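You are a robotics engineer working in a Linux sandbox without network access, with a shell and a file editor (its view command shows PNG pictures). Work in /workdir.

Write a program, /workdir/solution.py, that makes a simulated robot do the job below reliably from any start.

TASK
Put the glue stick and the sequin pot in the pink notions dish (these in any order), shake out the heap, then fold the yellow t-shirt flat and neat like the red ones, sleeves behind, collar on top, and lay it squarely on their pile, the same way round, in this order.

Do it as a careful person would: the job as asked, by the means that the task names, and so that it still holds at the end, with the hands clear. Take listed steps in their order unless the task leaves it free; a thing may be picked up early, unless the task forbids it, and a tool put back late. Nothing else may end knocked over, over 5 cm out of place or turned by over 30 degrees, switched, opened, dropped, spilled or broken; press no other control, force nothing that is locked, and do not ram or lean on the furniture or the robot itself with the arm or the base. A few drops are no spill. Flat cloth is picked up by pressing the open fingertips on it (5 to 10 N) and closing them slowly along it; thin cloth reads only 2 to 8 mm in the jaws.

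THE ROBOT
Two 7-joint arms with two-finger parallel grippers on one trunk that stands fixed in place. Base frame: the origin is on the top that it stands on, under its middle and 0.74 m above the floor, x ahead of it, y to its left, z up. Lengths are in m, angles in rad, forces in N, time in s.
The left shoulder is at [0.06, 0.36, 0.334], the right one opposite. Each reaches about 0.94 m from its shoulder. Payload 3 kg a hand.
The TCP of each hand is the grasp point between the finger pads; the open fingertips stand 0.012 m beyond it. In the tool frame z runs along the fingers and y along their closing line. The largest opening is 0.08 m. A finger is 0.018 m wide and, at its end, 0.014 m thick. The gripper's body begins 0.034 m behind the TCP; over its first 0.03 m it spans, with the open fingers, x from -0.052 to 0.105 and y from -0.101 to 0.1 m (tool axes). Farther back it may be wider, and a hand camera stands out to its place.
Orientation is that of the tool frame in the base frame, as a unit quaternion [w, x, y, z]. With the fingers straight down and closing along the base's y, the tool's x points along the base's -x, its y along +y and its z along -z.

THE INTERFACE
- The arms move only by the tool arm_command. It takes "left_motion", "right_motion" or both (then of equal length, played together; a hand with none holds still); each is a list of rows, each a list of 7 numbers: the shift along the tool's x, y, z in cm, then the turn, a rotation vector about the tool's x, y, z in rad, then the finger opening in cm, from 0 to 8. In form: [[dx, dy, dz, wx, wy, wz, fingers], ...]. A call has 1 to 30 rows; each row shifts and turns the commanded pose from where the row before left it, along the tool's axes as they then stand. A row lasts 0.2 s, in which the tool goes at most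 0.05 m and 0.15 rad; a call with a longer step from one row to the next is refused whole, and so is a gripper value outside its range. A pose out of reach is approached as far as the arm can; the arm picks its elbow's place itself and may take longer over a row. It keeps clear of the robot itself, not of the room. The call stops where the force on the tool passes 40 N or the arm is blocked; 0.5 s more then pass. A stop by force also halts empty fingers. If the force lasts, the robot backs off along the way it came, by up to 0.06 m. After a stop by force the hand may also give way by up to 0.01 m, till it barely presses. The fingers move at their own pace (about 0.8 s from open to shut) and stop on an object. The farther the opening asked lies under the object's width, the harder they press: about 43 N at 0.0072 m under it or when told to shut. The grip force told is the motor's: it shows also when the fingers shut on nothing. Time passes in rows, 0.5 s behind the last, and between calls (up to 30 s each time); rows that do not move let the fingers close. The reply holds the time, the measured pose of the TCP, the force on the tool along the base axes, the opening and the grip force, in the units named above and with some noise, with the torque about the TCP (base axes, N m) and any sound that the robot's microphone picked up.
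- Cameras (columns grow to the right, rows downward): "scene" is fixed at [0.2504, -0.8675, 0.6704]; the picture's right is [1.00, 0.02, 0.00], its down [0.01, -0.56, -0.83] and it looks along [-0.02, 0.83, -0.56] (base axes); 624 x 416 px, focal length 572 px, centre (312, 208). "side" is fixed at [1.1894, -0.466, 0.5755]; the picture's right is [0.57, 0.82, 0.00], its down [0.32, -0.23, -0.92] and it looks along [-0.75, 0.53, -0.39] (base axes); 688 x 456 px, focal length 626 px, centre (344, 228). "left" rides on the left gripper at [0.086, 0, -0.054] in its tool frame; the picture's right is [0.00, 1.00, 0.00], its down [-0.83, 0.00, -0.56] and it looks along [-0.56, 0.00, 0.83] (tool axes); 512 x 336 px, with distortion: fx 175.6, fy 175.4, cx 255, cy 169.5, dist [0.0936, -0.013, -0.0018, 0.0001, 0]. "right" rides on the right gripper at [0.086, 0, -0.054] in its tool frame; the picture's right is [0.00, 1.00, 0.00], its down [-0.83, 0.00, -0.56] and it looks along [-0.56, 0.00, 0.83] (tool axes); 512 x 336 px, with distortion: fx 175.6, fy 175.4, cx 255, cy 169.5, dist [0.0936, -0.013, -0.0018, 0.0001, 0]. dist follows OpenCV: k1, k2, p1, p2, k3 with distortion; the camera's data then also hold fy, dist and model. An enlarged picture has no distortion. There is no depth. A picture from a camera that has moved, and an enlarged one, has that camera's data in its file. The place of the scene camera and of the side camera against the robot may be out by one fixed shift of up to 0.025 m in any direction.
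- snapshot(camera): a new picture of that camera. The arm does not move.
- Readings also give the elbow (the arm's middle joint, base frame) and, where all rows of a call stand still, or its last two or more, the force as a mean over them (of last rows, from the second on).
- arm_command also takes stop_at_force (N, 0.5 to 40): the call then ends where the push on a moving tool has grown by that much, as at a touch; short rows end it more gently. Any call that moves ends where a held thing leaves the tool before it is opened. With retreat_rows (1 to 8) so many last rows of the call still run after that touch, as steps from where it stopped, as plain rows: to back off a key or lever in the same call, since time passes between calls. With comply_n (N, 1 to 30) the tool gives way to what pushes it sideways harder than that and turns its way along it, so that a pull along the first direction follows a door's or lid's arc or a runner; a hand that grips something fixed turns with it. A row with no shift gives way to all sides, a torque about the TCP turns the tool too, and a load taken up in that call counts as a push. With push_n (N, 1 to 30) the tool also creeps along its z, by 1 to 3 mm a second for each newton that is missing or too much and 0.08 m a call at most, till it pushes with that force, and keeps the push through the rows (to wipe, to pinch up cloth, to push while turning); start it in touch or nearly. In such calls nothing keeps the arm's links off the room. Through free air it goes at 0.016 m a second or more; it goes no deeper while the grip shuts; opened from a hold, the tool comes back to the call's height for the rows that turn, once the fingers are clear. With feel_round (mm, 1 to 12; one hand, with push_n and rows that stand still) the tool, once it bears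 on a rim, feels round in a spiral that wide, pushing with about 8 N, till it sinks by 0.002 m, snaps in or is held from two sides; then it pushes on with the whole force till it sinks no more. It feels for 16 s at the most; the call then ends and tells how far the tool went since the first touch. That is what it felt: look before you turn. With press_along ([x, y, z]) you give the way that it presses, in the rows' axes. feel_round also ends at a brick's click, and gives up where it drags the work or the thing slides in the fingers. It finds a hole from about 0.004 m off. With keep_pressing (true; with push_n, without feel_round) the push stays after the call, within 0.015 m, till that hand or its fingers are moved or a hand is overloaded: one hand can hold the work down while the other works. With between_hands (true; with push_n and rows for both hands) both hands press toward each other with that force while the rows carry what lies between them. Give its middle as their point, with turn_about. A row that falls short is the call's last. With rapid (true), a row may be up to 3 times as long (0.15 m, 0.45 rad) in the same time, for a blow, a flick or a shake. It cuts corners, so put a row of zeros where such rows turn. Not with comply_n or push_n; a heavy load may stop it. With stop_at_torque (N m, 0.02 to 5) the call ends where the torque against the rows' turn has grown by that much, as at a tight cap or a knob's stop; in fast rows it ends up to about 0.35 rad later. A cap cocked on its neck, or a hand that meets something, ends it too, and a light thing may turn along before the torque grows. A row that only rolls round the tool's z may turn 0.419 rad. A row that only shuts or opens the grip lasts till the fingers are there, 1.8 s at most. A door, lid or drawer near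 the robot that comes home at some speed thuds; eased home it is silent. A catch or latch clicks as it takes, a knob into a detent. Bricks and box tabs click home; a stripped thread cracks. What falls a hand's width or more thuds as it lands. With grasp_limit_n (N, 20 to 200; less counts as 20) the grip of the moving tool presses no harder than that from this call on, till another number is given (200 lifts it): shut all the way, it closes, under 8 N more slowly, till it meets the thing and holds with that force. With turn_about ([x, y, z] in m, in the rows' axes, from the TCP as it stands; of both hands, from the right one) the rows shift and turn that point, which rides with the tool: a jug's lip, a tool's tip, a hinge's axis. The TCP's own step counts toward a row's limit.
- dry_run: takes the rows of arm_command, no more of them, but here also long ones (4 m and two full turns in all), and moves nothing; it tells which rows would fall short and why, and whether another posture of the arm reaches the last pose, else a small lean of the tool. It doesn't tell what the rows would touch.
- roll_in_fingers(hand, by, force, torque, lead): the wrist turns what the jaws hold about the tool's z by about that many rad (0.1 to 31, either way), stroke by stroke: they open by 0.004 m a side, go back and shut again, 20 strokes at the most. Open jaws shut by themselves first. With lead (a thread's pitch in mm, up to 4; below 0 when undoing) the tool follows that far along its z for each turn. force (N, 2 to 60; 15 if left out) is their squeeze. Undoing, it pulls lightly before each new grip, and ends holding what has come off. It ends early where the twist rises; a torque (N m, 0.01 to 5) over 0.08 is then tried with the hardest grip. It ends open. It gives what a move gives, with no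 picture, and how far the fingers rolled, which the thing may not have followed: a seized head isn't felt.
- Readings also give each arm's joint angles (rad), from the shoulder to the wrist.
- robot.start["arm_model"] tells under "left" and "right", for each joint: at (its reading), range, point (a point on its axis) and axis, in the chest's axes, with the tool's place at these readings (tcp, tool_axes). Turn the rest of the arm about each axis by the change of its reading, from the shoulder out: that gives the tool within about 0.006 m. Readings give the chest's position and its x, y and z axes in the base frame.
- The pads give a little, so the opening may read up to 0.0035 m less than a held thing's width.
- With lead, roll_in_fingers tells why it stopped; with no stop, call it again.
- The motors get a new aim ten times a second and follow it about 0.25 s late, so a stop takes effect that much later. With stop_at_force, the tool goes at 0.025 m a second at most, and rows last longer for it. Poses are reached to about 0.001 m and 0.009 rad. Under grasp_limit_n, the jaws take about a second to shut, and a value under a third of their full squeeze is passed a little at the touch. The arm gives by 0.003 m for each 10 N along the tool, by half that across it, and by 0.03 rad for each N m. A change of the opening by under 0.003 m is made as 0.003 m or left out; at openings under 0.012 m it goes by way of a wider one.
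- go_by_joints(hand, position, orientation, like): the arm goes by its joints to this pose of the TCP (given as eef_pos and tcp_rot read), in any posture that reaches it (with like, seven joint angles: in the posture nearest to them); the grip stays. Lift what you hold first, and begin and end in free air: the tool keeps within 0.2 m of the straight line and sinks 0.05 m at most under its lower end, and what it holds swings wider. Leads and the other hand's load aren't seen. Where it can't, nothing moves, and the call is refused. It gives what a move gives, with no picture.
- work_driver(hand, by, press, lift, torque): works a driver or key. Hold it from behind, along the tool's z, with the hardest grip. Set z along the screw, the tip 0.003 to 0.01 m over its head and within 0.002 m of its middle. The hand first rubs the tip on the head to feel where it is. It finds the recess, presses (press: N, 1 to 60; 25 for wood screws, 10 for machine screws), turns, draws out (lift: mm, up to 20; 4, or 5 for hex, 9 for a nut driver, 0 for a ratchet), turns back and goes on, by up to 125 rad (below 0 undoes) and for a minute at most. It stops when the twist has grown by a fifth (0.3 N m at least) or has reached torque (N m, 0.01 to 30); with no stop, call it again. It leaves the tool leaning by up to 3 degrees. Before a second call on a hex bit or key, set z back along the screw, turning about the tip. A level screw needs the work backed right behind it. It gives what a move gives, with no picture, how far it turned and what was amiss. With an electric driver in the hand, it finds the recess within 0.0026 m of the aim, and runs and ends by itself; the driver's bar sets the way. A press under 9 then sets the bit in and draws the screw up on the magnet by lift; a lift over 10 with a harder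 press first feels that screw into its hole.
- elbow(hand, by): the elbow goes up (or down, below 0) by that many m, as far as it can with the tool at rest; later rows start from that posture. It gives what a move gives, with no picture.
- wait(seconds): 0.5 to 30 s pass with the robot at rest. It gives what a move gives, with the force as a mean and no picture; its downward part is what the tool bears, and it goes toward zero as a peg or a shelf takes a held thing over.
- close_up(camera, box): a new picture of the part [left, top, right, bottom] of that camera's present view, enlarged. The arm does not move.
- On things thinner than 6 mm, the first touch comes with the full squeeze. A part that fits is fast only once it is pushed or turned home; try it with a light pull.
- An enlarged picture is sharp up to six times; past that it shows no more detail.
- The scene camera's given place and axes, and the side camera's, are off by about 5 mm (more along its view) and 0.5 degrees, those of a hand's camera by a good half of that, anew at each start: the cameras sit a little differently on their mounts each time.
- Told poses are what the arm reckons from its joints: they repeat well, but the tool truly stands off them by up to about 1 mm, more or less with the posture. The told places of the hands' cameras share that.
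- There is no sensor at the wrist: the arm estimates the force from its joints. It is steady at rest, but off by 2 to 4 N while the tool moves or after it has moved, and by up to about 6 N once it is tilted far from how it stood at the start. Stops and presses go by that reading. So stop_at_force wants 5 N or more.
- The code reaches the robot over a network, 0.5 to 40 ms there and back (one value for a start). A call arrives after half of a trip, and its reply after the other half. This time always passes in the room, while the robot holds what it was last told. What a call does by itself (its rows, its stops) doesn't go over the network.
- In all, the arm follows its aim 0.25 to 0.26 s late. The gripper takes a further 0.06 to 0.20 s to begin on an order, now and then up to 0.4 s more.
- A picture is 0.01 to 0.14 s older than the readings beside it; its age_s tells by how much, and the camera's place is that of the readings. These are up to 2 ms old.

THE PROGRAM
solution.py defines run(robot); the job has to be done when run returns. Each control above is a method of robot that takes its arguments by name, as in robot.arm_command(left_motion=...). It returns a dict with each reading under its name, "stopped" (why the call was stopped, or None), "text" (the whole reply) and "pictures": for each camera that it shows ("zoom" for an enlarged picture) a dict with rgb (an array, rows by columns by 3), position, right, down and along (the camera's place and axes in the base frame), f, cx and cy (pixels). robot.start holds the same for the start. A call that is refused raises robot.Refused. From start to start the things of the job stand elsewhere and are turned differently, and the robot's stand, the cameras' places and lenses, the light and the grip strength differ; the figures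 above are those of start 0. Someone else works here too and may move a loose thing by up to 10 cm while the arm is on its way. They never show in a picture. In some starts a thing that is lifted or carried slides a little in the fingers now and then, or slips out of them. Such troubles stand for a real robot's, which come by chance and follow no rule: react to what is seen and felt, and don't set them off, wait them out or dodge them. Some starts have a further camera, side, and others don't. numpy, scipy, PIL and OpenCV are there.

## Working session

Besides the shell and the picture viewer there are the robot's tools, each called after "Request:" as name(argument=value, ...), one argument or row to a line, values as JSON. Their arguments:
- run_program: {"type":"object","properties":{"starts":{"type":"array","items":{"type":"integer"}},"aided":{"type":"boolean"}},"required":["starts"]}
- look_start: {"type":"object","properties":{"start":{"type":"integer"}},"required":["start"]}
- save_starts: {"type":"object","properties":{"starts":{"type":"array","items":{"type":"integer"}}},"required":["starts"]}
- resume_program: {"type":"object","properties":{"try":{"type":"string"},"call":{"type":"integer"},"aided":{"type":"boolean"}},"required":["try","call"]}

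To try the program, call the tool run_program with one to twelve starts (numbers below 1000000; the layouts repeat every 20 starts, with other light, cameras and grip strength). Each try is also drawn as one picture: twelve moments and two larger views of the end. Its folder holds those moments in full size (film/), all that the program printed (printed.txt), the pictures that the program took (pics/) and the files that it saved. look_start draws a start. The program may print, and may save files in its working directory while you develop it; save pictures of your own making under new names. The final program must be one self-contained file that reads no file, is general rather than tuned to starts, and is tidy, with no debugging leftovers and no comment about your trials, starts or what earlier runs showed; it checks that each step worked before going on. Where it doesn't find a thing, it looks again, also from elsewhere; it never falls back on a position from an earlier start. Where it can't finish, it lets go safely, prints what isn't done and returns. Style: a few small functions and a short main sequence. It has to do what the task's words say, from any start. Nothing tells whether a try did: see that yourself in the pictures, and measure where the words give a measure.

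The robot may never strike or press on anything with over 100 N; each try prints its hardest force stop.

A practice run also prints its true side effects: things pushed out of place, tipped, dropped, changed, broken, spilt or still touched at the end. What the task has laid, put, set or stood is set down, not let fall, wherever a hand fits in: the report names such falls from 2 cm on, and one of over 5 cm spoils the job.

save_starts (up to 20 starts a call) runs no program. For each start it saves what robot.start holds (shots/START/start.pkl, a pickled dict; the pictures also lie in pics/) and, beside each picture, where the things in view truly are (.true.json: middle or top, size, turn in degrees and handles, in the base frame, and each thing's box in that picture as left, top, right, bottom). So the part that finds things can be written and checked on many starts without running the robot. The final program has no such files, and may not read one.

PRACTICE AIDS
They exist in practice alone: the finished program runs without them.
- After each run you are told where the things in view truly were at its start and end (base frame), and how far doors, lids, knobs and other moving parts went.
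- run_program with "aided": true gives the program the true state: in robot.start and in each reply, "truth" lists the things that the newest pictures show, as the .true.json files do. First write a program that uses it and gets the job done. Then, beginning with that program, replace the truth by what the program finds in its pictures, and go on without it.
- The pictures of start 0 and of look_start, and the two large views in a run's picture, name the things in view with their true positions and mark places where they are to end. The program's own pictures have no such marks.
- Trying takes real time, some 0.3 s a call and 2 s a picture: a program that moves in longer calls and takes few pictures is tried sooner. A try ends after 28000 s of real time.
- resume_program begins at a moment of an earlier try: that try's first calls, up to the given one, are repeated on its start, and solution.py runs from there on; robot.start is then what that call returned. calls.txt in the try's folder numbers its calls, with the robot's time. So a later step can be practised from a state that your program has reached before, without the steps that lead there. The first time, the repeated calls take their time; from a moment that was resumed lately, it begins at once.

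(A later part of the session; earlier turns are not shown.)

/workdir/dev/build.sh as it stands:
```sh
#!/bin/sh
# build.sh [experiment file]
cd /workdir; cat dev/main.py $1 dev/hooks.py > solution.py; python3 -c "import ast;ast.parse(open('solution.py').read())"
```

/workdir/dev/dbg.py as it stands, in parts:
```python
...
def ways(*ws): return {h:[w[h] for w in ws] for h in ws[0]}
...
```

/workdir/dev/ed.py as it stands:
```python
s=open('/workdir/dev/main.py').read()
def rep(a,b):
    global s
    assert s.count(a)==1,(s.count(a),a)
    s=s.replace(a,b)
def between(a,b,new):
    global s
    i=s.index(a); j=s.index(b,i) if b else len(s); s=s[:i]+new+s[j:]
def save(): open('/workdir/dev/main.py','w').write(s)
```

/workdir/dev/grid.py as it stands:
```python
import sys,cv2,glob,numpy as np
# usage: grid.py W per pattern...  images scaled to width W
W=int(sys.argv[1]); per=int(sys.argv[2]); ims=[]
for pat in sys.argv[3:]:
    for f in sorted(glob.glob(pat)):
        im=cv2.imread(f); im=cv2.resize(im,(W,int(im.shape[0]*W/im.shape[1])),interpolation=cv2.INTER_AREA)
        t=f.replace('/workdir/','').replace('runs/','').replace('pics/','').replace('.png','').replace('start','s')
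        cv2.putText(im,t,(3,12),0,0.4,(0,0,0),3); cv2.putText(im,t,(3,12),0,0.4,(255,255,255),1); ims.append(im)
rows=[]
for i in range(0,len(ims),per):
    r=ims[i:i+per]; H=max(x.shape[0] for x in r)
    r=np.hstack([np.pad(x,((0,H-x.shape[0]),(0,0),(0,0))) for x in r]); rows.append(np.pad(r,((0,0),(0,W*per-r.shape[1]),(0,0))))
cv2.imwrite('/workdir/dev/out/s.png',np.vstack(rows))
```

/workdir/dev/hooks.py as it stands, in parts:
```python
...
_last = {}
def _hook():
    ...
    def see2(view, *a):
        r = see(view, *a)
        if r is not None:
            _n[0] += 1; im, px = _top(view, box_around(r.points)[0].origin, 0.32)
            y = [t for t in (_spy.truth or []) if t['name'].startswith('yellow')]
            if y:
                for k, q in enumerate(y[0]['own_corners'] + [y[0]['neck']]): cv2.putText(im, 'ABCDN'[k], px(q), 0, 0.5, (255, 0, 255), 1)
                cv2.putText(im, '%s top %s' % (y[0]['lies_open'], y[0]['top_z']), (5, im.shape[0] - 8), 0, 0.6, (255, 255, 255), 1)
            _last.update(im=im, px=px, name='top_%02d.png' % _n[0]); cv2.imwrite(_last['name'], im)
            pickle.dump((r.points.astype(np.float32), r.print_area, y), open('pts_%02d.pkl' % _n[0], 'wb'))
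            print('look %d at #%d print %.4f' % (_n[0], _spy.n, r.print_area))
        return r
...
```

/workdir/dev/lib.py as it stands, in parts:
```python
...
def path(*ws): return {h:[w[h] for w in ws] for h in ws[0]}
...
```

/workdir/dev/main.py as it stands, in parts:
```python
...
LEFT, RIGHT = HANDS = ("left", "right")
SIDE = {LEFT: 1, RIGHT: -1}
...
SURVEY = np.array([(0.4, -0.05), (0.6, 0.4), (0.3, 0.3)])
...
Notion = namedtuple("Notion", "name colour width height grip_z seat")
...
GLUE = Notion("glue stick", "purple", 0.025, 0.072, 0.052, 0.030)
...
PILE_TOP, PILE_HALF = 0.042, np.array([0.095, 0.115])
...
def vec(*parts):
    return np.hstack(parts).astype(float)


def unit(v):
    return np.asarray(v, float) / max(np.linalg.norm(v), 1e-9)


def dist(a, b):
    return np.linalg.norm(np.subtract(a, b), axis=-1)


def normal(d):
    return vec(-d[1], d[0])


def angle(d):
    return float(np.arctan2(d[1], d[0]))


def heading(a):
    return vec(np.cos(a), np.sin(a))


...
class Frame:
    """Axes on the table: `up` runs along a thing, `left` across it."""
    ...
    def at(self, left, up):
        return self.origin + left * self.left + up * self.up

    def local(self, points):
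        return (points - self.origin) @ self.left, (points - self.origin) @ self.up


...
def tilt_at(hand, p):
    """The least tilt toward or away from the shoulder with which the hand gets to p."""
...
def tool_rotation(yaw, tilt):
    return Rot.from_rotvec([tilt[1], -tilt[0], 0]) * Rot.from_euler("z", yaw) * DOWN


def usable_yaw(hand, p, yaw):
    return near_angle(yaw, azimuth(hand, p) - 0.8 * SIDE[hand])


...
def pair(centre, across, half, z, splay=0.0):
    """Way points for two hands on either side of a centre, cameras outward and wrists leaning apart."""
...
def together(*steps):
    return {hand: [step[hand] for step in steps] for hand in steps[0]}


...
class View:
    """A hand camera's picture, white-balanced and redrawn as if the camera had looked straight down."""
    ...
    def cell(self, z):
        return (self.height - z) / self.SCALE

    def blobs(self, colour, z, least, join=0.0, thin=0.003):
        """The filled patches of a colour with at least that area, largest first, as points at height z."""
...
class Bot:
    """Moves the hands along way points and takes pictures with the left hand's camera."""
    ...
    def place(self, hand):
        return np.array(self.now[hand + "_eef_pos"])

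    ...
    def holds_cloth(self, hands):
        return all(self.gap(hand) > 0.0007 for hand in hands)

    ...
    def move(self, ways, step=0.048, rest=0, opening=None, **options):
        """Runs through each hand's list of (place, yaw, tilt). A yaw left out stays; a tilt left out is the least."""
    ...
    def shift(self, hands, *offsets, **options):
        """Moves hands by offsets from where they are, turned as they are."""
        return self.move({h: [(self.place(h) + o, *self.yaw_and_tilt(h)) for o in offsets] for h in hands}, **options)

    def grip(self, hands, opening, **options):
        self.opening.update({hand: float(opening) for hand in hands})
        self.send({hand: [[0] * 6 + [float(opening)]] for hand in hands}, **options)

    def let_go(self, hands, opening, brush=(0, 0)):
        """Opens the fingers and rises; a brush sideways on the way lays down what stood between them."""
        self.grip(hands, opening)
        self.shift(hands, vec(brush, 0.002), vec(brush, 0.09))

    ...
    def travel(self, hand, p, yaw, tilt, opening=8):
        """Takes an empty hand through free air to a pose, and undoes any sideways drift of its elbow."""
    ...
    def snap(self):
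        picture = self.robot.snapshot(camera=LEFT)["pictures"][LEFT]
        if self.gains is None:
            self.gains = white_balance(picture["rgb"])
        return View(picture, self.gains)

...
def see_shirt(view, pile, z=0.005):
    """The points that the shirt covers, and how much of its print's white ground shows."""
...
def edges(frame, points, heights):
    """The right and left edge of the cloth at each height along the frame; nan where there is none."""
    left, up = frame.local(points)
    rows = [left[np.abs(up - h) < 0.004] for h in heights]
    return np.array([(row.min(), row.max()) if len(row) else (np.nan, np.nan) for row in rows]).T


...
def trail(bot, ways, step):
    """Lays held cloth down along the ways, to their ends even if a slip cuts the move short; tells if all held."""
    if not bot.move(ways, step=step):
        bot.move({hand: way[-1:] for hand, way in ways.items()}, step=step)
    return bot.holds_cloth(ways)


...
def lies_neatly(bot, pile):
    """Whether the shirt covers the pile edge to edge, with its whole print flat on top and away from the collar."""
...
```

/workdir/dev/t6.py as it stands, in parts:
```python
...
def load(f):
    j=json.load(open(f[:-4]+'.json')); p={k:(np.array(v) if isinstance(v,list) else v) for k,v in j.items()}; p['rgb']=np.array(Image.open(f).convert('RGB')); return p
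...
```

```bash
cd /workdir && ls runs/023_start117/film; tail -14 runs/023_start117/log.txt | cut -c1-230;  tail -12 runs/023_start109/log.txt | cut -c1-230; tail -12 runs/023_start109/calls.txt | cut -c1-120; python3 dev/grid.py 400 4 'runs/023_start117/end1_s*.png' 'runs/023_start109/end1_s*.png' 'runs/023_start63/end1_s*.png' 'runs/023_start78/end1_s*.png' 'runs/023_start62/end1_s*.png' 'runs/023_start121/end1_s*.png'
```

```text
00_0s.png
01_21s.png
02_48s.png
03_68s.png
04_86s.png
05_105s.png
06_137s.png
07_165s.png
08_197s.png
09_233s.png
10_293s.png
11_310s.png
   #163 n30 t294 l [0.251, 0.082, 0.512] g6.1 F[1, 1, -1] q[0.3, -0.8, 0.4, 2.2, 0.5, 1.7, -1.8] r [0.13, -0.043, 0.51] g3.2 F[0, 1, 0] q[1.1, -0.9, 0.2, 2.4, 0.1, 1.4, 0.5]
   #164 n5 t295 l [0.251, 0.082, 0.512] g6.1 F[1, 1, -2] q[0.3, -0.8, 0.4, 2.2, 0.5, 1.7, -1.8] r [0.131, -0.042, 0.51] g3.2 F[0, 1, -1] q[1.1, -0.9, 0.2, 2.4, 0.1, 1.4, 0.5]
   #165 n25 t300 l [0.379, -0.048, 0.222] g6.1 F[0, -2, 1] q[0.1, 0.1, 0.7, 2.3, 0.2, 0.8, -1.7] r [0.266, -0.176, 0.229] g3.3 F[0, -1, -1] q[-0.3, -1.7, 1.2, 3.0, 1.3, 1.7, -0.9]
  ! #165 right hand out of reach, approached as far as the arm can: row 17 (row 17: joint 2, 4 at its end (1 is at the shoulder); short by 0.013 m and 0.017 rad)
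   #166 n1 t302 l [0.378, -0.049, 0.222] g64.5 F[-1, 0, 1] q[0.1, 0.1, 0.7, 2.3, 0.2, 0.8, -1.7] r [0.266, -0.176, 0.229] g65.0 F[0, -2, -1] q[-0.3, -1.7, 1.2, 3.0, 1.3, 1.7, -0.9]
   #167 n3 t303 l [0.377, -0.05, 0.312] g64.5 F[1, 0, -2] q[0.1, -0.1, 0.7, 2.2, 0.3, 1.0, -1.7] r [0.266, -0.176, 0.32] g65.0 F[-2, 0, -2] q[-0.2, -1.5, 0.8, 2.9, 0.9, 1.6, -0.8]
   #168 n2 t304 l [0.386, 0.031, 0.3] g64.5 F[0, -2, -1] q[0.1, -0.3, 0.6, 2.4, 0.3, 1.0, -1.8] r [0.179, -0.176, 0.299] g65.0 F[-2, 0, 1] q[0.2, -1.6, 0.7, 3.0, 0.7, 1.6, -0.5]
< lay_on_pile True
   #169 n10 t307 r [0.361, -0.5, 0.417] g80.0 F[0, -1, -2] q[-0.5, -0.7, 0.0, 2.5, 0.0, 1.4, -0.8]
   #170 n11 t310 l [0.29, -0.111, 0.4] g80.0 F[1, 1, 0] q[0.1, 0.2, 1.1, 1.7, -0.1, 1.6, 0.1]
look 11 at #171 print 0.0000
< lies_neatly False
Not done: t-shirt shaken out, folded and on the pile (the t-shirt does not lie neatly folded on the pile)
END [{'name': 'yellow t-shirt', 'centre': [0.306, -0.095, 0.057], 'corners': [[0.145, -0.055, 0.051], [0.28, -0.207, 0.05], [0.424, -0.099, 0.036], [0.278, 0.056, 0.045]], 'top_z': 0.128, 'own_corners': [[0.192, -0.009, 0.063], [0
   #159 n24 t310 l [0.352, 0.069, 0.087] g4.3 F[-1, -1, 0] q[0.5, 0.2, 0.3, 2.6, 0.4, 0.4, -2.1] r [0.22, -0.043, 0.088] g3.5 F[2, -1, 0] q[1.1, 0.1, -0.1, 2.9, -1.1, 0.0, 1.3]
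   #160 n1 t311 l [0.352, 0.069, 0.087] g65.2 F[-1, -1, 0] q[0.5, 0.2, 0.3, 2.6, 0.4, 0.4, -2.1] r [0.22, -0.042, 0.087] g64.7 F[1, -1, 1] q[1.1, 0.1, -0.1, 2.8, -1.1, 0.0, 1.3]
   #161 n3 t312 l [0.352, 0.069, 0.178] g65.2 F[-1, 0, 0] q[0.5, -0.1, 0.3, 2.6, 0.4, 0.7, -2.0] r [0.22, -0.044, 0.177] g64.7 F[0, 0, -1] q[1.3, -0.3, -0.2, 3.0, -0.4, 0.4, 0.8]
   #162 n4 t314 l [0.456, 0.038, 0.299] g65.2 F[-1, -1, -2] q[0.4, -0.1, 0.2, 2.2, 0.1, 1.0, -1.9] r [0.23, -0.148, 0.3] g64.7 F[0, 0, 0] q[1.2, -1.0, -0.3, 3.0, -0.3, 1.1, 0.5]
< lay_on_pile True
   #163 n10 t316 r [0.358, -0.5, 0.422] g79.7 F[1, 0, 0] q[0.8, -1.2, -0.7, 2.4, -0.7, 1.7, 0.0]
   #164 n0 t318 r [0.36, -0.5, 0.42] g79.7 F[0, 0, 0] q[-0.1, -0.8, -0.2, 2.5, -0.2, 1.4, -0.6]
   #165 n12 t322 l [0.36, -0.088, 0.4] g79.9 F[-2, -1, -1] q[0.6, 0.1, 0.4, 1.7, -0.1, 1.6, 0.0]
look 10 at #166 print 0.0057
< lies_neatly False
Not done: t-shirt shaken out, folded and on the pile (the t-shirt does not lie neatly folded on the pile)
END [{'name': 'yellow t-shirt', 'centre': [0.325, -0.036, 0.058], 'corners': [[0.199, -0.059, 0.077], [0.307, -0.168, 0.059], [0.457, -0.05, 0.055], [0.361, 0.09, 0.075]], 'top_z': 0.1, 'own_corners': [[0.272, 0.004, 0.054], [0.30
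159 309.5 s arm_command
160 310.9 s arm_command
161 312.1 s arm_command
162 313.6 s arm_command
163 316.3 s arm_command
164 318.5 s go_by_joints
165 321.6 s arm_command
166 321.7 s snapshot
167 321.7 s snapshot
168 321.8 s close_up
169 321.8 s snapshot
170 321.8 s close_up
```

View /workdir/dev/out/s.png

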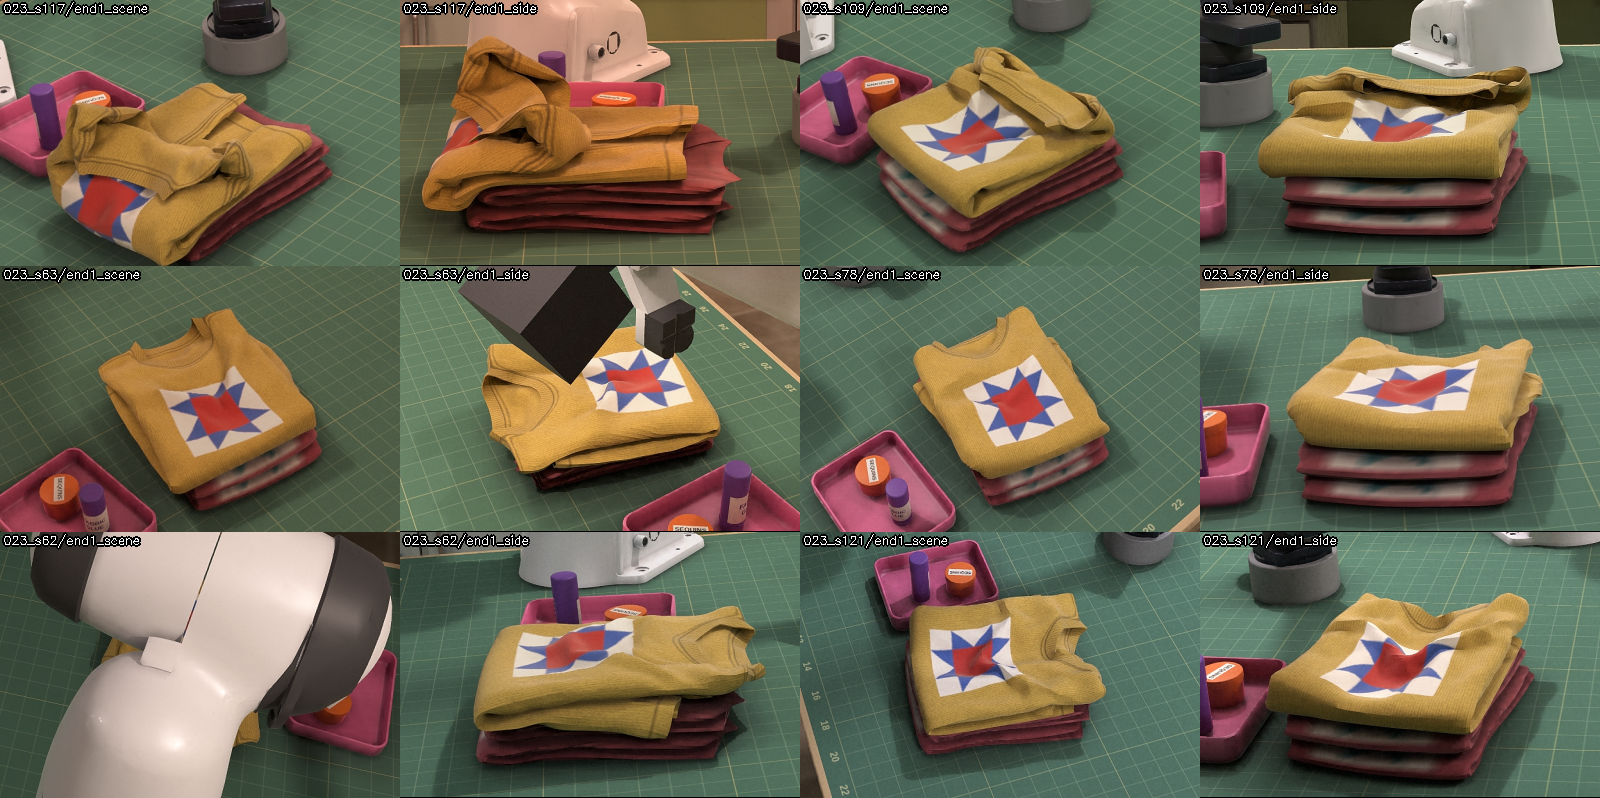

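```bash
cd /workdir && grep -n '#165' runs/023_start117/log.txt | tail -1 | cut -c1-400; python3 - <<'E'
import json,glob
for s in range(20):
    seen={}
    for f in sorted(glob.glob('/workdir/shots/%d/pics/*.true.json'%s)):
        j=json.load(open(f))
        for t in (j if isinstance(j,list) else j.get('things',[])):
            if t['name'].startswith('folded red') and (t.get('centre') or t.get('middle'))[2]>0.02: seen=t
    print(s,(seen.get('centre') or seen.get('middle') or [0,0])[:2],[v for k,v in seen.items() if 'turn' in k or 'yaw' in k],end='; ')
E
cat > dev/x2.py <<'E'

def _experiment(robot):
    bot = Bot(robot); bot.gains = np.ones(3)
    def shot(n):
        v = bot.snap(); b = v.blobs('orange', bot.place(LEFT)[2], 0.0001)
        print('SHOT', n, [(round(len(p) * v.cell(bot.place(LEFT)[2]) ** 2, 5), np.round(p.mean(0) - bot.place(LEFT)[:2], 3)) for p in b], [t['centre'] for t in robot.truth or [] if 'sequin' in t['name']])
    bot.opening[LEFT] = 4.9
    shot(0)
    bot.shift([LEFT], vec(0, 0, -0.07))
    bot.shift([LEFT], vec(0, 0, -0.03), stop_at_force=10)
    bot.grip([LEFT], 5.5); bot.shift([LEFT], vec(0, 0, 0.09)); shot(1)
    bot.shift([LEFT], vec(0, 0, -0.07))
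    bot.shift([LEFT], vec(0, 0, -0.02), stop_at_force=7)
    bot.grip([LEFT], 0, grasp_limit_n=25)
    bot.let_go([LEFT], 5.2); shot(2)
E
sh dev/build.sh dev/x2.py
```

```text
198:  ! #165 right hand out of reach, approached as far as the arm can: row 17 (row 17: joint 2, 4 at its end (1 is at the shoulder); short by 0.013 m and 0.017 rad)
0 [0.251, -0.049] [44.0]; 1 [0.334, -0.059] [40.0]; 2 [0, 0] []; 3 [0.504, -0.045] [87.0]; 4 [0.294, 0.001] [51.0]; 5 [0.343, -0.067] [38.0]; 6 [0.392, 0.014] [90.0]; 7 [0.346, -0.065] [57.0]; 8 [0.319, -0.032] [45.0]; 9 [0, 0] []; 10 [0, 0] []; 11 [0.351, -0.069] [60.0]; 12 [0.348, -0.056] [48.0]; 13 [0, 0] []; 14 [0.326, -0.045] [51.0]; 15 [0, 0] []; 16 [0.333, -0.074] [48.0]; 17 [0, 0] []; 18 [0.379, 0.003] [79.0]; 19 [0.319, -0.056] [47.0]; 
```

Request:
resume_program(
  try="023_start104",
  call=38,
  aided=true,
)

```text
start 104: the program ran to its end; ended at 65 s after 12 calls; force stops 0; side effects: tee sequins is still touched; picture: runs/024_start104/film.png
truly, at the start (base frame, m): glue stick middle [0.514, 0.021, 0.036], turned 56.0 degrees; pink notions dish top [0.178, -0.179, 0.004], turned 47.0 degrees; sequin pot middle [0.786, 0.359, 0.015], turned 42.0 degrees; yellow t-shirt middle [0.624, 0.195, 0.032], its own corners (two of the hem, then the upper outer ends) [[0.565, 0.248, 0.001], [0.622, 0.204, 0.001], [0.589, 0.091, 0.001], [0.639, 0.288, 0.001]], the middle of its top edge [0.667, 0.121, 0.005], 21% lying open; folded red t-shirt middle [0.294, 0.001, 0.031], turned 51.0 degrees
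truly, at the end (base frame, m): glue stick middle [0.514, 0.021, 0.036], turned 56.0 degrees; pink notions dish top [0.176, -0.177, 0.004], turned 46.0 degrees; sequin pot middle [0.166, -0.157, 0.108], turned -104.0 degrees; yellow t-shirt middle [0.624, 0.195, 0.032], its own corners (two of the hem, then the upper outer ends) [[0.565, 0.248, 0.001], [0.622, 0.204, 0.001], [0.589, 0.091, 0.001], [0.639, 0.288, 0.001]], the middle of its top edge [0.667, 0.121, 0.005], 21% lying open; notions dish middle [0.176, -0.177, 0.014], turned 46.0 degrees; folded red t-shirt middle [0.294, 0.001, 0.031], turned 51.0 degrees; folded red t-shirt middle [0.296, 0.005, 0.01], turned 49.0 degrees
```

```bash
cd /workdir && cut -c1-170 runs/024_start104/log.txt | head -20; cat > dev/x2.py <<'E'

def _experiment(robot):
    bot = Bot(robot); bot.gains = np.ones(3)
    def shot(n):
        v = bot.snap(); b = v.blobs('orange', bot.place(LEFT)[2], 0.0001)
        print('SHOT', n, [(round(len(p) * v.cell(bot.place(LEFT)[2]) ** 2, 5), np.round(p.mean(0) - bot.place(LEFT)[:2], 3)) for p in b], [t['centre'] for t in robot.truth or [] if 'sequin' in t['name']])
    bot.grip([LEFT], 8)
    w = robot.snapshot(camera=LEFT)
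    p = robot.close_up(camera=LEFT, box=[220, 180, 380, 320])['pictures']['zoom']; cv2.imwrite('z1.png', p['rgb'][:, :, ::-1])
    for cam in ('side', 'scene'):
        w = robot.snapshot(camera=cam)['pictures'][cam]; d = bot.place(LEFT) - w['position']
        u = d @ w['right'] / (d @ w['along']) * w['f'] + w['cx']; v = d @ w['down'] / (d @ w['along']) * w['f'] + w['cy']
        p = robot.close_up(camera=cam, box=[int(u - 45), int(v - 35), int(u + 45), int(v + 35)])['pictures']['zoom']; cv2.imwrite('z_%s.png' % cam, p['rgb'][:, :, ::-1])
    # near-post limits of the right hand, by dry runs
    pile = Frame((0.251, -0.049), heading(np.radians(134)))
    bot.travel(LEFT, vec(0.5, 0.4, 0.4), 0.0, vec(0, 0))
    for splay, dyaw, roll in ((0.2, 0, 0), (0, 0, 0), (0, 0, 0.3), (0, -0.4, 0), (0, -0.4, 0.3), (-0.15, 0, 0), (-0.15, 0, 0.3)):
        def pose(up):
            p = vec(pile.at(0.075, up), 0.087)
            return p, usable_yaw(RIGHT, p, angle(-pile.left)) + dyaw, -pile.left * splay + pile.up * roll
        p, yaw, tilt = pose(0.0)
        bot.move({RIGHT: [(p + vec(0, 0, 0.1), yaw, tilt)]})
        bot.move({RIGHT: [(p + vec(0, 0, 0.003), yaw, tilt)]})
        step = tool_rotation(yaw, tilt).inv().apply(vec(pile.up, 0)) * 1.0
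        r = robot.dry_run(right_motion=[list(step) + [0, 0, 0, 8]] * 14)
        print('DRY', splay, dyaw, roll, r['text'][:200].replace('\n', ' '))
E
sh dev/build.sh dev/x2.py
```

```text
SHOT 0 [(np.float64(0.00141), array([0.008, 0.007]))] [[0.164, -0.155, 0.112]]
   #2 n2 t56 l [0.16, -0.153, 0.043] g49.2 F[0, 0, 1] q[0.9, 0.5, 0.5, 2.3, -0.5, 0.4, -0.6]
   #3 n1 t58 l [0.161, -0.154, 0.02] g49.3 F[-1, -1, 4] q[0.9, 0.6, 0.4, 2.2, -0.6, 0.4, -0.5]
  ! #3 stopped in row 1 (left hand): the force on the tool changed by as much as was asked; the commanded pose now lies on the row's line, as far along as the tool got
   #4 n1 t59 l [0.16, -0.154, 0.02] g55.1 F[0, -1, 4] q[0.9, 0.6, 0.4, 2.2, -0.6, 0.4, -0.5]
   #5 n2 t60 l [0.16, -0.153, 0.109] g55.2 F[1, 0, -1] q[0.8, 0.4, 0.6, 2.3, -0.4, 0.6, -0.7]
SHOT 1 [(np.float64(0.00142), array([0.009, 0.005]))] [[0.166, -0.157, 0.108]]
   #7 n2 t61 l [0.16, -0.153, 0.039] g55.2 F[0, 0, 1] q[0.9, 0.6, 0.5, 2.3, -0.6, 0.4, -0.6]
   #8 n1 t62 l [0.16, -0.153, 0.02] g55.2 F[0, 0, 5] q[0.9, 0.6, 0.4, 2.2, -0.6, 0.4, -0.5]
   #9 n1 t63 l [0.16, -0.153, 0.02] g39.2 F[1, 0, 5] q[0.9, 0.6, 0.4, 2.2, -0.6, 0.4, -0.5]
   #10 n1 t64 l [0.16, -0.153, 0.019] g52.2 F[1, 0, 3] q[0.9, 0.6, 0.4, 2.2, -0.6, 0.4, -0.5]
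   #11 n3 t66 l [0.161, -0.153, 0.109] g52.2 F[0, 0, 1] q[0.7, 0.4, 0.6, 2.3, -0.4, 0.6, -0.7]
SHOT 2 [(np.float64(0.0014), array([0.008, 0.007]))] [[0.166, -0.157, 0.108]]
END [{'name': 'yellow t-shirt', 'centre': [0.624, 0.195, 0.032], 'corners': [[0.589, 0.303, 0.003], [0.574, 0.079, 0.008], [0.662, 0.095, 0.002], [0.644, 0.315, 0.004]], 
```

Request:
resume_program(
  try="023_start104",
  call=38,
  aided=true,
)

```text
start 104: the program ran to its end; ended at 79 s after 29 calls; force stops 0; side effects: tee sequins is still touched; picture: runs/025_start104/film.png
truly, at the start (base frame, m): glue stick middle [0.514, 0.021, 0.036], turned 56.0 degrees; pink notions dish top [0.178, -0.179, 0.004], turned 47.0 degrees; sequin pot middle [0.786, 0.359, 0.015], turned 42.0 degrees; yellow t-shirt middle [0.624, 0.195, 0.032], its own corners (two of the hem, then the upper outer ends) [[0.565, 0.248, 0.001], [0.622, 0.204, 0.001], [0.589, 0.091, 0.001], [0.639, 0.288, 0.001]], the middle of its top edge [0.667, 0.121, 0.005], 21% lying open; folded red t-shirt middle [0.294, 0.001, 0.031], turned 51.0 degrees
truly, at the end (base frame, m): glue stick middle [0.514, 0.021, 0.036], turned 56.0 degrees; pink notions dish top [0.178, -0.179, 0.004], turned 47.0 degrees; sequin pot middle [0.499, 0.418, 0.4], turned 29.0 degrees; yellow t-shirt middle [0.624, 0.195, 0.032], its own corners (two of the hem, then the upper outer ends) [[0.565, 0.248, 0.001], [0.622, 0.204, 0.001], [0.589, 0.091, 0.001], [0.639, 0.288, 0.001]], the middle of its top edge [0.667, 0.121, 0.005], 21% lying open; notions dish middle [0.178, -0.179, 0.014], turned 47.0 degrees; folded red t-shirt middle [0.294, 0.001, 0.031], turned 51.0 degrees; folded red t-shirt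 middle [0.296, 0.005, 0.01], turned 49.0 degrees
```

```bash
cd /workdir && grep 'DRY\|  ! ' runs/025_start104/log.txt | cut -c1-220; python3 dev/grid.py 500 3 'runs/025_start104/z*.png'
```

```text
DRY 0.2 0 0 right hand would fall short: row 7, 8, 9, 10, 11, 12, 13, 14 (row 7: the arm would meet the robot's body; short by 0.01 m and 0.0 rad; another posture of the arm reaches the last pose)
DRY 0 0 0 every row is in reach
DRY 0 0 0.3 every row is in reach
DRY 0 -0.4 0 every row is in reach
DRY 0 -0.4 0.3 every row is in reach
DRY -0.15 0 0 every row is in reach
DRY -0.15 0 0.3 every row is in reach
```

View /workdir/dev/out/s.png

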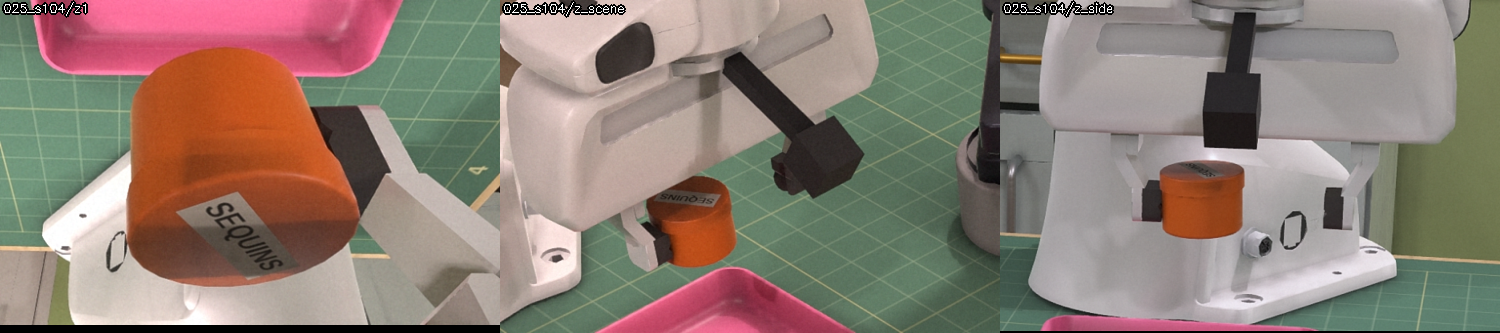

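```bash
cd /workdir && python3 - <<'E'
import sys; sys.path.insert(0,'dev')
from ed import rep, between, save
rep('POT = Notion("sequin pot", "orange", 0.042, 0.030, 0.018, -0.026)','POT = Notion("sequin pot", "orange", 0.042, 0.030, 0.023, -0.026)')
rep('join=0.04 if notion is GLUE else 0.015, thin=0.005','join=0.04, thin=0.004')
rep('[(centre, {"z": 0.5}) for centre in SURVEY]','[(centre, {"z": z}) for z in (0.5, 0.32) for centre in SURVEY]')
between('def pair(','def together','''def pair(centre, across, half, z, splay=0.0):
    """Way points for two hands on either side of a centre, cameras outward; the left leans so the wrists are splayed."""
    points = {}
    for hand in (RIGHT, LEFT):
        p, inward = vec(centre + across * half * SIDE[hand], z), -across * SIDE[hand]
        tilt = tilt_at(hand, p)
        if splay and hand == LEFT:
            tilt = tilt + inward * max(0, max(0.1, splay - points[RIGHT][2] @ across) - tilt @ inward)
        points[hand] = (p, usable_yaw(hand, p, angle(inward)), tilt)
    return points


''')
between('def trail(','def two_hand_poses','''def trail(bot, ways, step):
    """Lays held cloth down along the ways, to their ends even if the move is cut short; tells whether all held."""
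    bot.move(ways, step=step)
    for _ in range(2):
        if any(dist(bot.place(hand), way[-1][0]) > 0.02 for hand, way in ways.items()):
            bot.move({hand: way[-1:] for hand, way in ways.items()}, step=step)
    return bot.holds_cloth(ways)


''')
save()
E
grep -n 'take_by_shoulders\|lay_on_pile\|find_from_above\|choose_site\|find_hem F' runs/023_start109/log.txt | cut -c1-100; grep '#15[3-8]' runs/023_start109/log.txt | cut -c1-200
cat > dev/x3.py <<'E'

def _film(robot, c, name):
    for cam in CAMS:
        w = robot.snapshot(camera=cam)['pictures'][cam]; d = vec(c, 0.08) - w['position']
        u = d @ w['right'] / (d @ w['along']) * w['f'] + w['cx']; v = d @ w['down'] / (d @ w['along']) * w['f'] + w['cy']; r = 0.15 * w['f'] / (d @ w['along'])
        p = robot.close_up(camera=cam, box=[int(u - r), int(v - 0.7 * r), int(u + r), int(v + 0.7 * r)])['pictures']['zoom']; cv2.imwrite('f%s_%s.png' % (name, cam), p['rgb'][:, :, ::-1])

def _experiment(robot):
    bot = Bot(robot); bot.gains = np.ones(3); bot.opening = {h: 0.0 for h in HANDS}
    pile = Frame(PILE[:2], heading(np.radians(PILE[2]))); _last['pile'] = pile.origin
    shirt = Frame((0, 0), -normal(unit(bot.place(LEFT)[:2] - bot.place(RIGHT)[:2])))
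    half = dist(bot.place(LEFT), bot.place(RIGHT)) / 2 + STRETCH
    start = (bot.place(LEFT) + bot.place(RIGHT))[:2] / 2
    lift = [pair(start - back * shirt.up, shirt.left, half, z, SPLAY) for back, z in ((0.03, 0.12), (0.14, 0.3), (0.2, 0.51))]
    bot.move(together(*lift, pair(pile.at(0, PATH[0][0]), -pile.left, half, PILE_TOP + 0.47, SPLAY)), step=0.035, rest=5)
    trail(bot, together(*[pair(pile.at(0, up), -pile.left, half, PILE_TOP + z, SPLAY) for up, z in PATH]), 0.03)
    _film(robot, pile.at(0, 0.03), '0')
    bot.grip(HANDS, OPEN)
    _film(robot, pile.at(0, 0.03), '1')
    bot.shift(HANDS, *[vec(b * pile.up, dz) for b, dz in BRUSH], step=0.02)
    _film(robot, pile.at(0, 0.03), '2')
    bot.shift(HANDS, vec(0, 0, 0.09))
    bot.move(together(pair(pile.at(0, -0.03), -pile.left, half + 0.06, 0.3)))
    lies_neatly(bot, pile)
CAMS = ('scene',)
E
cat > dev/p3.py <<'E'
PILE, STRETCH, SPLAY = (0.327, -0.030, 129), 0.004, 0.3
PATH = [(0.1, 0.44), (0.026, 0.39), (-0.148, 0.21), (-0.058, 0.17), (0.018, 0.105), (0.06, 0.047)]
OPEN, BRUSH = 3, [(0.05, 0.004)]
E
sh dev/build.sh "dev/x3.py dev/p3.py"
```

```text
10:< find_from_above F(0.212,-0.205,-34)
27:< find_from_above F(0.211,-0.204,-34)
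32:< find_from_above F(0.211,-0.206,-34)
49:< find_from_above F(0.211,-0.205,-34)
53:< find_from_above F(0.324,-0.031,130)
54:< choose_site F(0.395,0.360,-32)
111:< find_hem F(0.684,0.242,153)
127:< find_hem F(0.386,0.377,-34)
181:< find_from_above F(0.324,-0.032,130)
182:> take_by_shoulders at #152 ( pts)
188:< take_by_shoulders F(0.386,0.377,-34)
189:> lay_on_pile at #156 ()
196:< lay_on_pile True
   #153 n19 t289 l [0.744, 0.224, 0.018] g49.8 F[-1, -1, 3] q[0.2, 1.0, -0.1, 1.4, 0.3, 0.9, -2.3] r [0.647, 0.096, 0.02] g50.5 F[0, 1, 5] q[0.7, 1.0, -0.0, 1.5, 0.2, 0.5, -0.4]
   #154 n1 t290 l [0.743, 0.225, 0.018] g49.8 F[0, 0, 4] q[0.2, 0.9, -0.1, 1.4, 0.3, 0.9, -2.3] r [0.648, 0.096, 0.02] g49.7 F[2, -1, 5] q[0.7, 1.0, -0.0, 1.5, 0.2, 0.5, -0.4]
   #155 n1 t291 l [0.744, 0.225, 0.018] g49.8 F[-2, 0, 6] q[0.2, 1.0, -0.1, 1.4, 0.3, 0.9, -2.3] r [0.648, 0.096, 0.02] g49.7 F[2, -1, 6] q[0.7, 1.0, -0.0, 1.5, 0.2, 0.5, -0.4]
   #156 n1 t296 l [0.744, 0.224, 0.018] g4.5 F[0, 1, 6] q[0.2, 0.9, -0.1, 1.4, 0.3, 0.9, -2.3] r [0.646, 0.097, 0.02] g3.6 F[0, 0, 5] q[0.7, 1.0, -0.0, 1.5, 0.2, 0.5, -0.4]
> lay_on_pile at #156 ()
   #157 n30 t303 l [0.327, 0.101, 0.511] g4.3 F[0, 1, -1] q[0.5, -0.6, 0.1, 2.1, 0.3, 1.6, -1.9] r [0.194, -0.009, 0.511] g3.5 F[0, 1, 1] q[1.1, -0.7, 0.1, 2.3, -0.0, 1.4, 0.5]
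   #158 n4 t304 l [0.328, 0.102, 0.511] g4.3 F[0, 1, 0] q[0.5, -0.6, 0.1, 2.1, 0.3, 1.6, -1.9] r [0.194, -0.009, 0.511] g3.5 F[0, 1, 1] q[1.1, -0.7, 0.1, 2.3, -0.0, 1.4, 0.5]
```

```bash
cd /workdir && sed -i 's/(0.327, -0.030, 129)/(0.324, -0.032, 130)/' dev/p3.py && sh dev/build.sh "dev/x3.py dev/p3.py"
```

```text
(no output)
```

Request:
resume_program(
  try="023_start109",
  call=156,
  aided=true,
)

```text
start 109: the program ran to its end; ended at 329 s after 21 calls; force stops 0; side effects: none; picture: runs/026_start109/film.png
truly, at the start (base frame, m): glue stick middle [0.545, -0.005, 0.036], turned 57.0 degrees; pink notions dish top [0.214, -0.211, 0.004], turned 57.0 degrees; sequin pot middle [0.818, 0.323, 0.015], turned 41.0 degrees; yellow t-shirt middle [0.642, 0.151, 0.032], its own corners (two of the hem, then the upper outer ends) [[0.701, 0.099, 0.001], [0.644, 0.143, 0.001], [0.676, 0.255, 0.001], [0.626, 0.058, 0.001]], the middle of its top edge [0.598, 0.226, 0.005], 21% lying open; quilting frame back left post lock middle [0.66, 1.046, 0.125], turned to -0.0 degrees (shut 0.0, open 80.0); quilting frame front left post lock middle [0.848, 0.871, 0.125], turned to -0.0 degrees (shut 0.0, open 80.0)
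truly, at the end (base frame, m): glue stick middle [0.239, -0.216, 0.04], turned -29.0 degrees; pink notions dish top [0.214, -0.21, 0.004], turned 57.0 degrees; sequin pot middle [0.195, -0.181, 0.019], turned -79.0 degrees; yellow t-shirt middle [0.323, -0.037, 0.057], its own corners (two of the hem, then the upper outer ends) [[0.265, -0.001, 0.051], [0.303, 0.029, 0.052], [0.325, 0.03, 0.056], [0.268, 0.002, 0.052]], the middle of its top edge [0.312, 0.012, 0.089], 27% lying open; folded red t-shirt middle [0.326, -0.032, 0.031], turned 40.0 degrees; folded red t-shirt middle [0.336, -0.025, 0.01], turned 37.0 degrees; notions dish middle [0.214, -0.21, 0.014], turned 57.0 degrees
truly, parts that move: quilting frame back left post lock turns from 0 (shut) to 80 (open) degrees: -0 at the start, -0 to -0 on the way, -0 at the end; quilting frame front left post lock turns from 0 (shut) to 80 (open) degrees: -0 at the start, -0 to -0 on the way, -0 at the end; brown carton back wall turns from 90 (shut) to 0 (open) degrees: 178 at the start, 178 to 178 on the way, 178 at the end; brown carton back bottom flap turns from 90 (shut) to 0 (open) degrees: 0 at the start, 0 to 0 on the way, 0 at the end; brown carton right bottom flap turns from 90 (shut) to 0 (open) degrees: -0 at the start, -0 to -0 on the way, -0 at the end; brown carton left wall turns from 90 (shut) to 0 (open) degrees: 2 at the start, 2 to 2 on the way, 2 at the end; brown carton front bottom flap turns from 90 (shut) to 0 (open) degrees: 0 at the start, 0 to 0 on the way, 0 at the end; brown carton left bottom flap turns from 90 (shut) to 0 (open) degrees: 0 at the start, 0 to 0 on the way, 0 at the end
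```

```bash
cd /workdir; cat > dev/t5.py <<'E'
# outline of the laid bundle in the pile's frame, from end*.pkl
import sys; sys.path.insert(0,'/workdir/dev')
from main import *
import glob,pickle
f=lambda v:str(np.nan_to_num(np.round(np.array(v)*1000)).astype(int).tolist()).replace(' ','')
for d in sorted(g for r in sys.argv[1:] for g in glob.glob('runs/%s_*/end*.pkl'%r)):
    pic,g,o,u,T,r=pickle.load(open(d,'rb')); pile=Frame(o,u); v=View(pic,g); c=see_shirt(v,pile,0.054); p=c.points
    R,L=edges(pile,p,[-0.09,-0.04,0,0.04,0.08]); t,b=-edges(Frame(pile.origin,pile.left),p,[-0.07,-0.04,0,0.04,0.07])
    y=[t for t in T or [] if t['name'].startswith('yellow')]; e=''
    if y: y=y[0]; e='z %s op %s hem,neck %s'%(y['top_z'],y['lies_open'],f(pile.local(np.array(y['own_corners'][:2]+[y['neck']])[:,:2])[1]))
    ex=[(q.max(),-q.min()) for q in pile.local(p)]
    print(d[5:].replace('start','').replace('/end',':').replace('.pkl',''),int(r),'ext',f(ex),'R',f(R),'L',f(L),'bot',f(b),'top',f(t),'pr %.4f'%c.print_area,e)
E
python3 dev/t5.py 023 026; grep '  ! ' runs/026_*/log.txt | cut -c1-200; python3 dev/grid.py 400 4 'runs/026_*/f?_*.png' 'runs/026_*/end1_scene.png'
```

```text
023_109:1 0 ext [[118,112],[94,104]] R [-92,-94,-96,-106,-105] L [104,105,106,110,104] bot [-104,-103,-104,-101,-99] top [90,90,76,81,81] pr 0.0057 z 0.1 op 0.25 hem,neck [61,63,20]
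023_117:1 0 ext [[98,111],[79,139]] R [-101,-106,-94,-89,13] L [94,87,88,85,75] bot [-139,-132,-104,-134,-131] top [60,58,62,78,78] pr 0.0000 z 0.128 op 0.28 hem,neck [78,55,-103]
023_121:1 0 ext [[107,95],[119,112]] R [-89,-90,-93,-94,-95] L [105,105,104,100,98] bot [-109,-109,-111,-107,-102] top [112,107,94,118,118] pr 0.0060 z 0.082 op 0.28 hem,neck [71,65,85]
023_62:1 0 ext [[95,103],[124,113]] R [-103,-101,-99,-101,-90] L [88,87,86,84,91] bot [-109,-110,-112,-110,-107] top [117,118,116,110,118] pr 0.0059 z 0.08 op 0.3 hem,neck [64,57,118]
023_63:1 0 ext [[100,110],[125,108]] R [-85,-98,-110,-107,-98] L [99,97,98,99,95] bot [-106,-103,-108,-108,-105] top [109,116,116,123,114] pr 0.0000 z 0.081 op 0.3 hem,neck [69,83,116]
023_66:1 0 ext [[81,111],[99,105]] R [-99,-109,-96,-103,-85] L [78,81,75,71,80] bot [-102,-105,17,-103,-100] top [87,76,77,95,97] pr 0.0000 z 0.113 op 0.22 hem,neck [67,58,26]
023_78:1 0 ext [[98,102],[125,105]] R [-85,-92,-96,-102,-92] L [88,96,94,96,89] bot [-103,-105,-105,-102,-97] top [124,118,114,123,117] pr 0.0064 z 0.082 op 0.3 hem,neck [83,74,121]
023_81:1 0 ext [[105,93],[94,118]] R [-81,-81,-80,-91,-89] L [104,104,105,100,-43] bot [-117,-118,-118,-116,-116] top [91,78,65,75,68] pr 0.0053 z 0.111 op 0.24 hem,neck [58,58,16]
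023_87:1 0 ext [[105,114],[93,111]] R [-113,-109,-107,-106,-90] L [84,93,103,105,50] bot [-106,-110,4,-111,-109] top [93,89,72,84,62] pr 0.0000 z 0.094 op 0.27 hem,neck [66,53,17]
023_89:1 0 ext [[102,107],[80,118]] R [-106,-104,-105,-104,-54] L [81,87,96,102,77] bot [-114,-116,3,-6,-117] top [73,79,76,77,79] pr 0.0000 z 0.104 op 0.25 hem,neck [78,58,6]
026_109:1 0 ext [[113,106],[106,106]] R [-84,-87,-91,-90,-103] L [111,109,110,105,113] bot [-106,-105,-105,-103,-102] top [105,104,84,80,86] pr 0.0058 z 0.101 op 0.27 hem,neck [62,60,41]
```

View /workdir/dev/out/s.png

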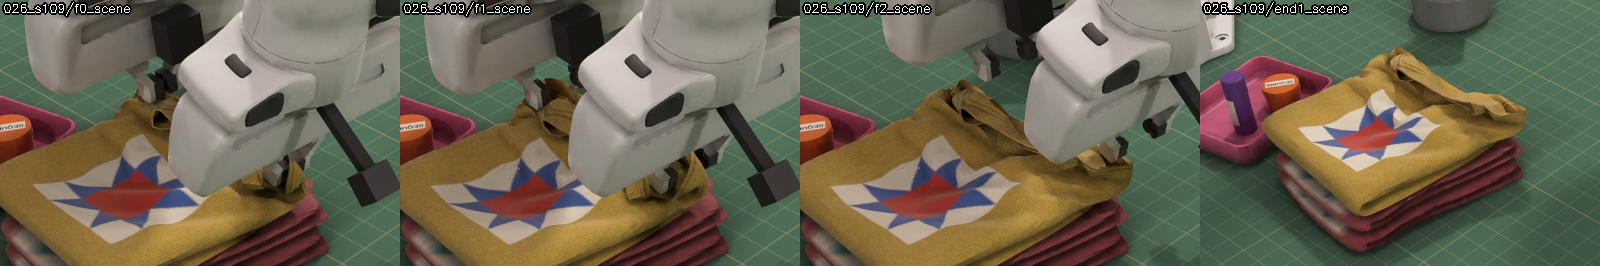

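```bash
cd /workdir && python3 - <<'E'
s=open('dev/x3.py').read()
s=s.replace("""    trail(bot, together(*[pair(pile.at(0, up), -pile.left, half, PILE_TOP + z, SPLAY) for up, z in PATH]), 0.03)
""","""    def way(up, z, roll=0):
        return {h: (p, yaw, tilt - roll * pile.up) for h, (p, yaw, tilt) in pair(pile.at(0, up), -pile.left, half, PILE_TOP + z, SPLAY).items()}
    trail(bot, together(*[way(*w) for w in PATH]), 0.03)
""")
open('dev/x3.py','w').write(s)
E
cat > dev/p3.py <<'E'
PILE, STRETCH, SPLAY = (0.324, -0.032, 130), 0.004, 0.3
PATH = [(0.1, 0.44), (0.026, 0.39), (-0.148, 0.21), (-0.058, 0.17, 0.2), (0.018, 0.11, 0.45), (0.07, 0.052, 0.6)]
OPEN, BRUSH = 3, [(0.03, 0.02)]
E
sh dev/build.sh "dev/x3.py dev/p3.py"
```

```text
(no output)
```

Request:
resume_program(
  try="023_start109",
  call=156,
  aided=true,
)

```text
start 109: the program ran to its end; ended at 329 s after 21 calls; force stops 0; side effects: none; picture: runs/027_start109/film.png
truly, at the start (base frame, m): glue stick middle [0.545, -0.005, 0.036], turned 57.0 degrees; pink notions dish top [0.214, -0.211, 0.004], turned 57.0 degrees; sequin pot middle [0.818, 0.323, 0.015], turned 41.0 degrees; yellow t-shirt middle [0.642, 0.151, 0.032], its own corners (two of the hem, then the upper outer ends) [[0.701, 0.099, 0.001], [0.644, 0.143, 0.001], [0.676, 0.255, 0.001], [0.626, 0.058, 0.001]], the middle of its top edge [0.598, 0.226, 0.005], 21% lying open; quilting frame back left post lock middle [0.66, 1.046, 0.125], turned to -0.0 degrees (shut 0.0, open 80.0); quilting frame front left post lock middle [0.848, 0.871, 0.125], turned to -0.0 degrees (shut 0.0, open 80.0)
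truly, at the end (base frame, m): glue stick middle [0.239, -0.216, 0.04], turned -29.0 degrees; pink notions dish top [0.214, -0.21, 0.004], turned 57.0 degrees; sequin pot middle [0.195, -0.181, 0.019], turned -79.0 degrees; yellow t-shirt middle [0.324, -0.037, 0.056], its own corners (two of the hem, then the upper outer ends) [[0.265, -0.007, 0.05], [0.301, 0.029, 0.054], [0.326, 0.02, 0.061], [0.273, -0.004, 0.051]], the middle of its top edge [0.288, 0.051, 0.064], 28% lying open; folded red t-shirt middle [0.326, -0.032, 0.031], turned 40.0 degrees; folded red t-shirt middle [0.336, -0.025, 0.01], turned 37.0 degrees; notions dish middle [0.214, -0.21, 0.014], turned 57.0 degrees
truly, parts that move: quilting frame back left post lock turns from 0 (shut) to 80 (open) degrees: -0 at the start, -0 to -0 on the way, -0 at the end; quilting frame front left post lock turns from 0 (shut) to 80 (open) degrees: -0 at the start, -0 to -0 on the way, -0 at the end; brown carton back wall turns from 90 (shut) to 0 (open) degrees: 178 at the start, 178 to 178 on the way, 178 at the end; brown carton right bottom flap turns from 90 (shut) to 0 (open) degrees: -0 at the start, -0 to -0 on the way, -0 at the end; brown carton back bottom flap turns from 90 (shut) to 0 (open) degrees: 0 at the start, 0 to 0 on the way, 0 at the end; brown carton left wall turns from 90 (shut) to 0 (open) degrees: 2 at the start, 2 to 2 on the way, 2 at the end; brown carton front bottom flap turns from 90 (shut) to 0 (open) degrees: 0 at the start, 0 to 0 on the way, 0 at the end; brown carton left bottom flap turns from 90 (shut) to 0 (open) degrees: 0 at the start, 0 to 0 on the way, 0 at the end
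```

```bash
cd /workdir; python3 dev/t5.py 027; grep '  ! ' runs/027_*/log.txt | cut -c1-200; python3 dev/grid.py 400 4 'runs/027_*/f?_*.png' 'runs/027_*/end1_scene.png'
```

```text
027_109:1 0 ext [[115,98],[110,107]] R [-86,-89,-92,-95,-96] L [113,111,111,108,107] bot [-107,-107,-107,-107,-105] top [108,91,97,105,103] pr 0.0059 z 0.08 op 0.28 hem,neck [57,62,87]
  ! #12 left hand out of reach, approached as far as the arm can: row 1 (row 1: the arm would meet the robot's body; short by 0.044 m and 0.0 rad)
```

View /workdir/dev/out/s.png

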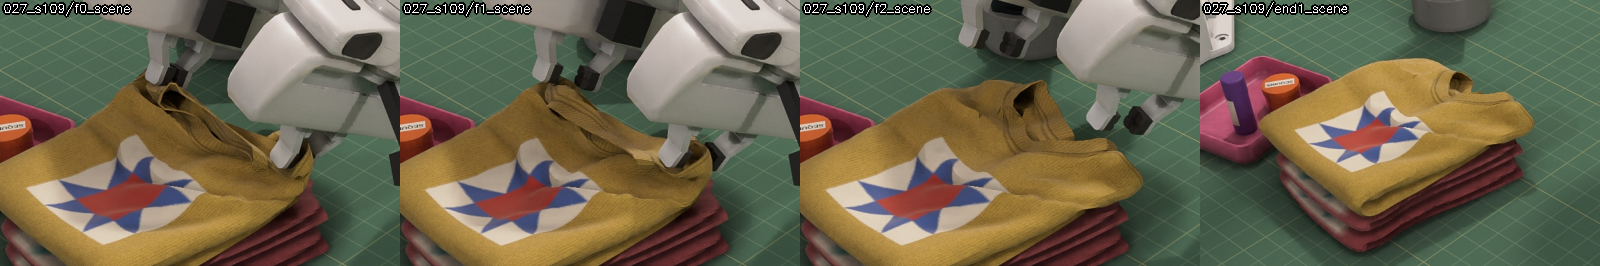

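```bash
cd /workdir && cat > dev/p3.py <<'E'
PILE, STRETCH, SPLAY = (0.324, -0.032, 130), 0.0, 0.3
PATH = [(0.09, 0.44), (0.016, 0.39), (-0.16, 0.2), (-0.07, 0.17, 0.1), (0.02, 0.12, 0.2), (0.078, 0.065, 0.3)]
OPEN, BRUSH = 4, [(0.02, 0.0)]
E
sh dev/build.sh "dev/x3.py dev/p3.py"
```

```text
(no output)
```

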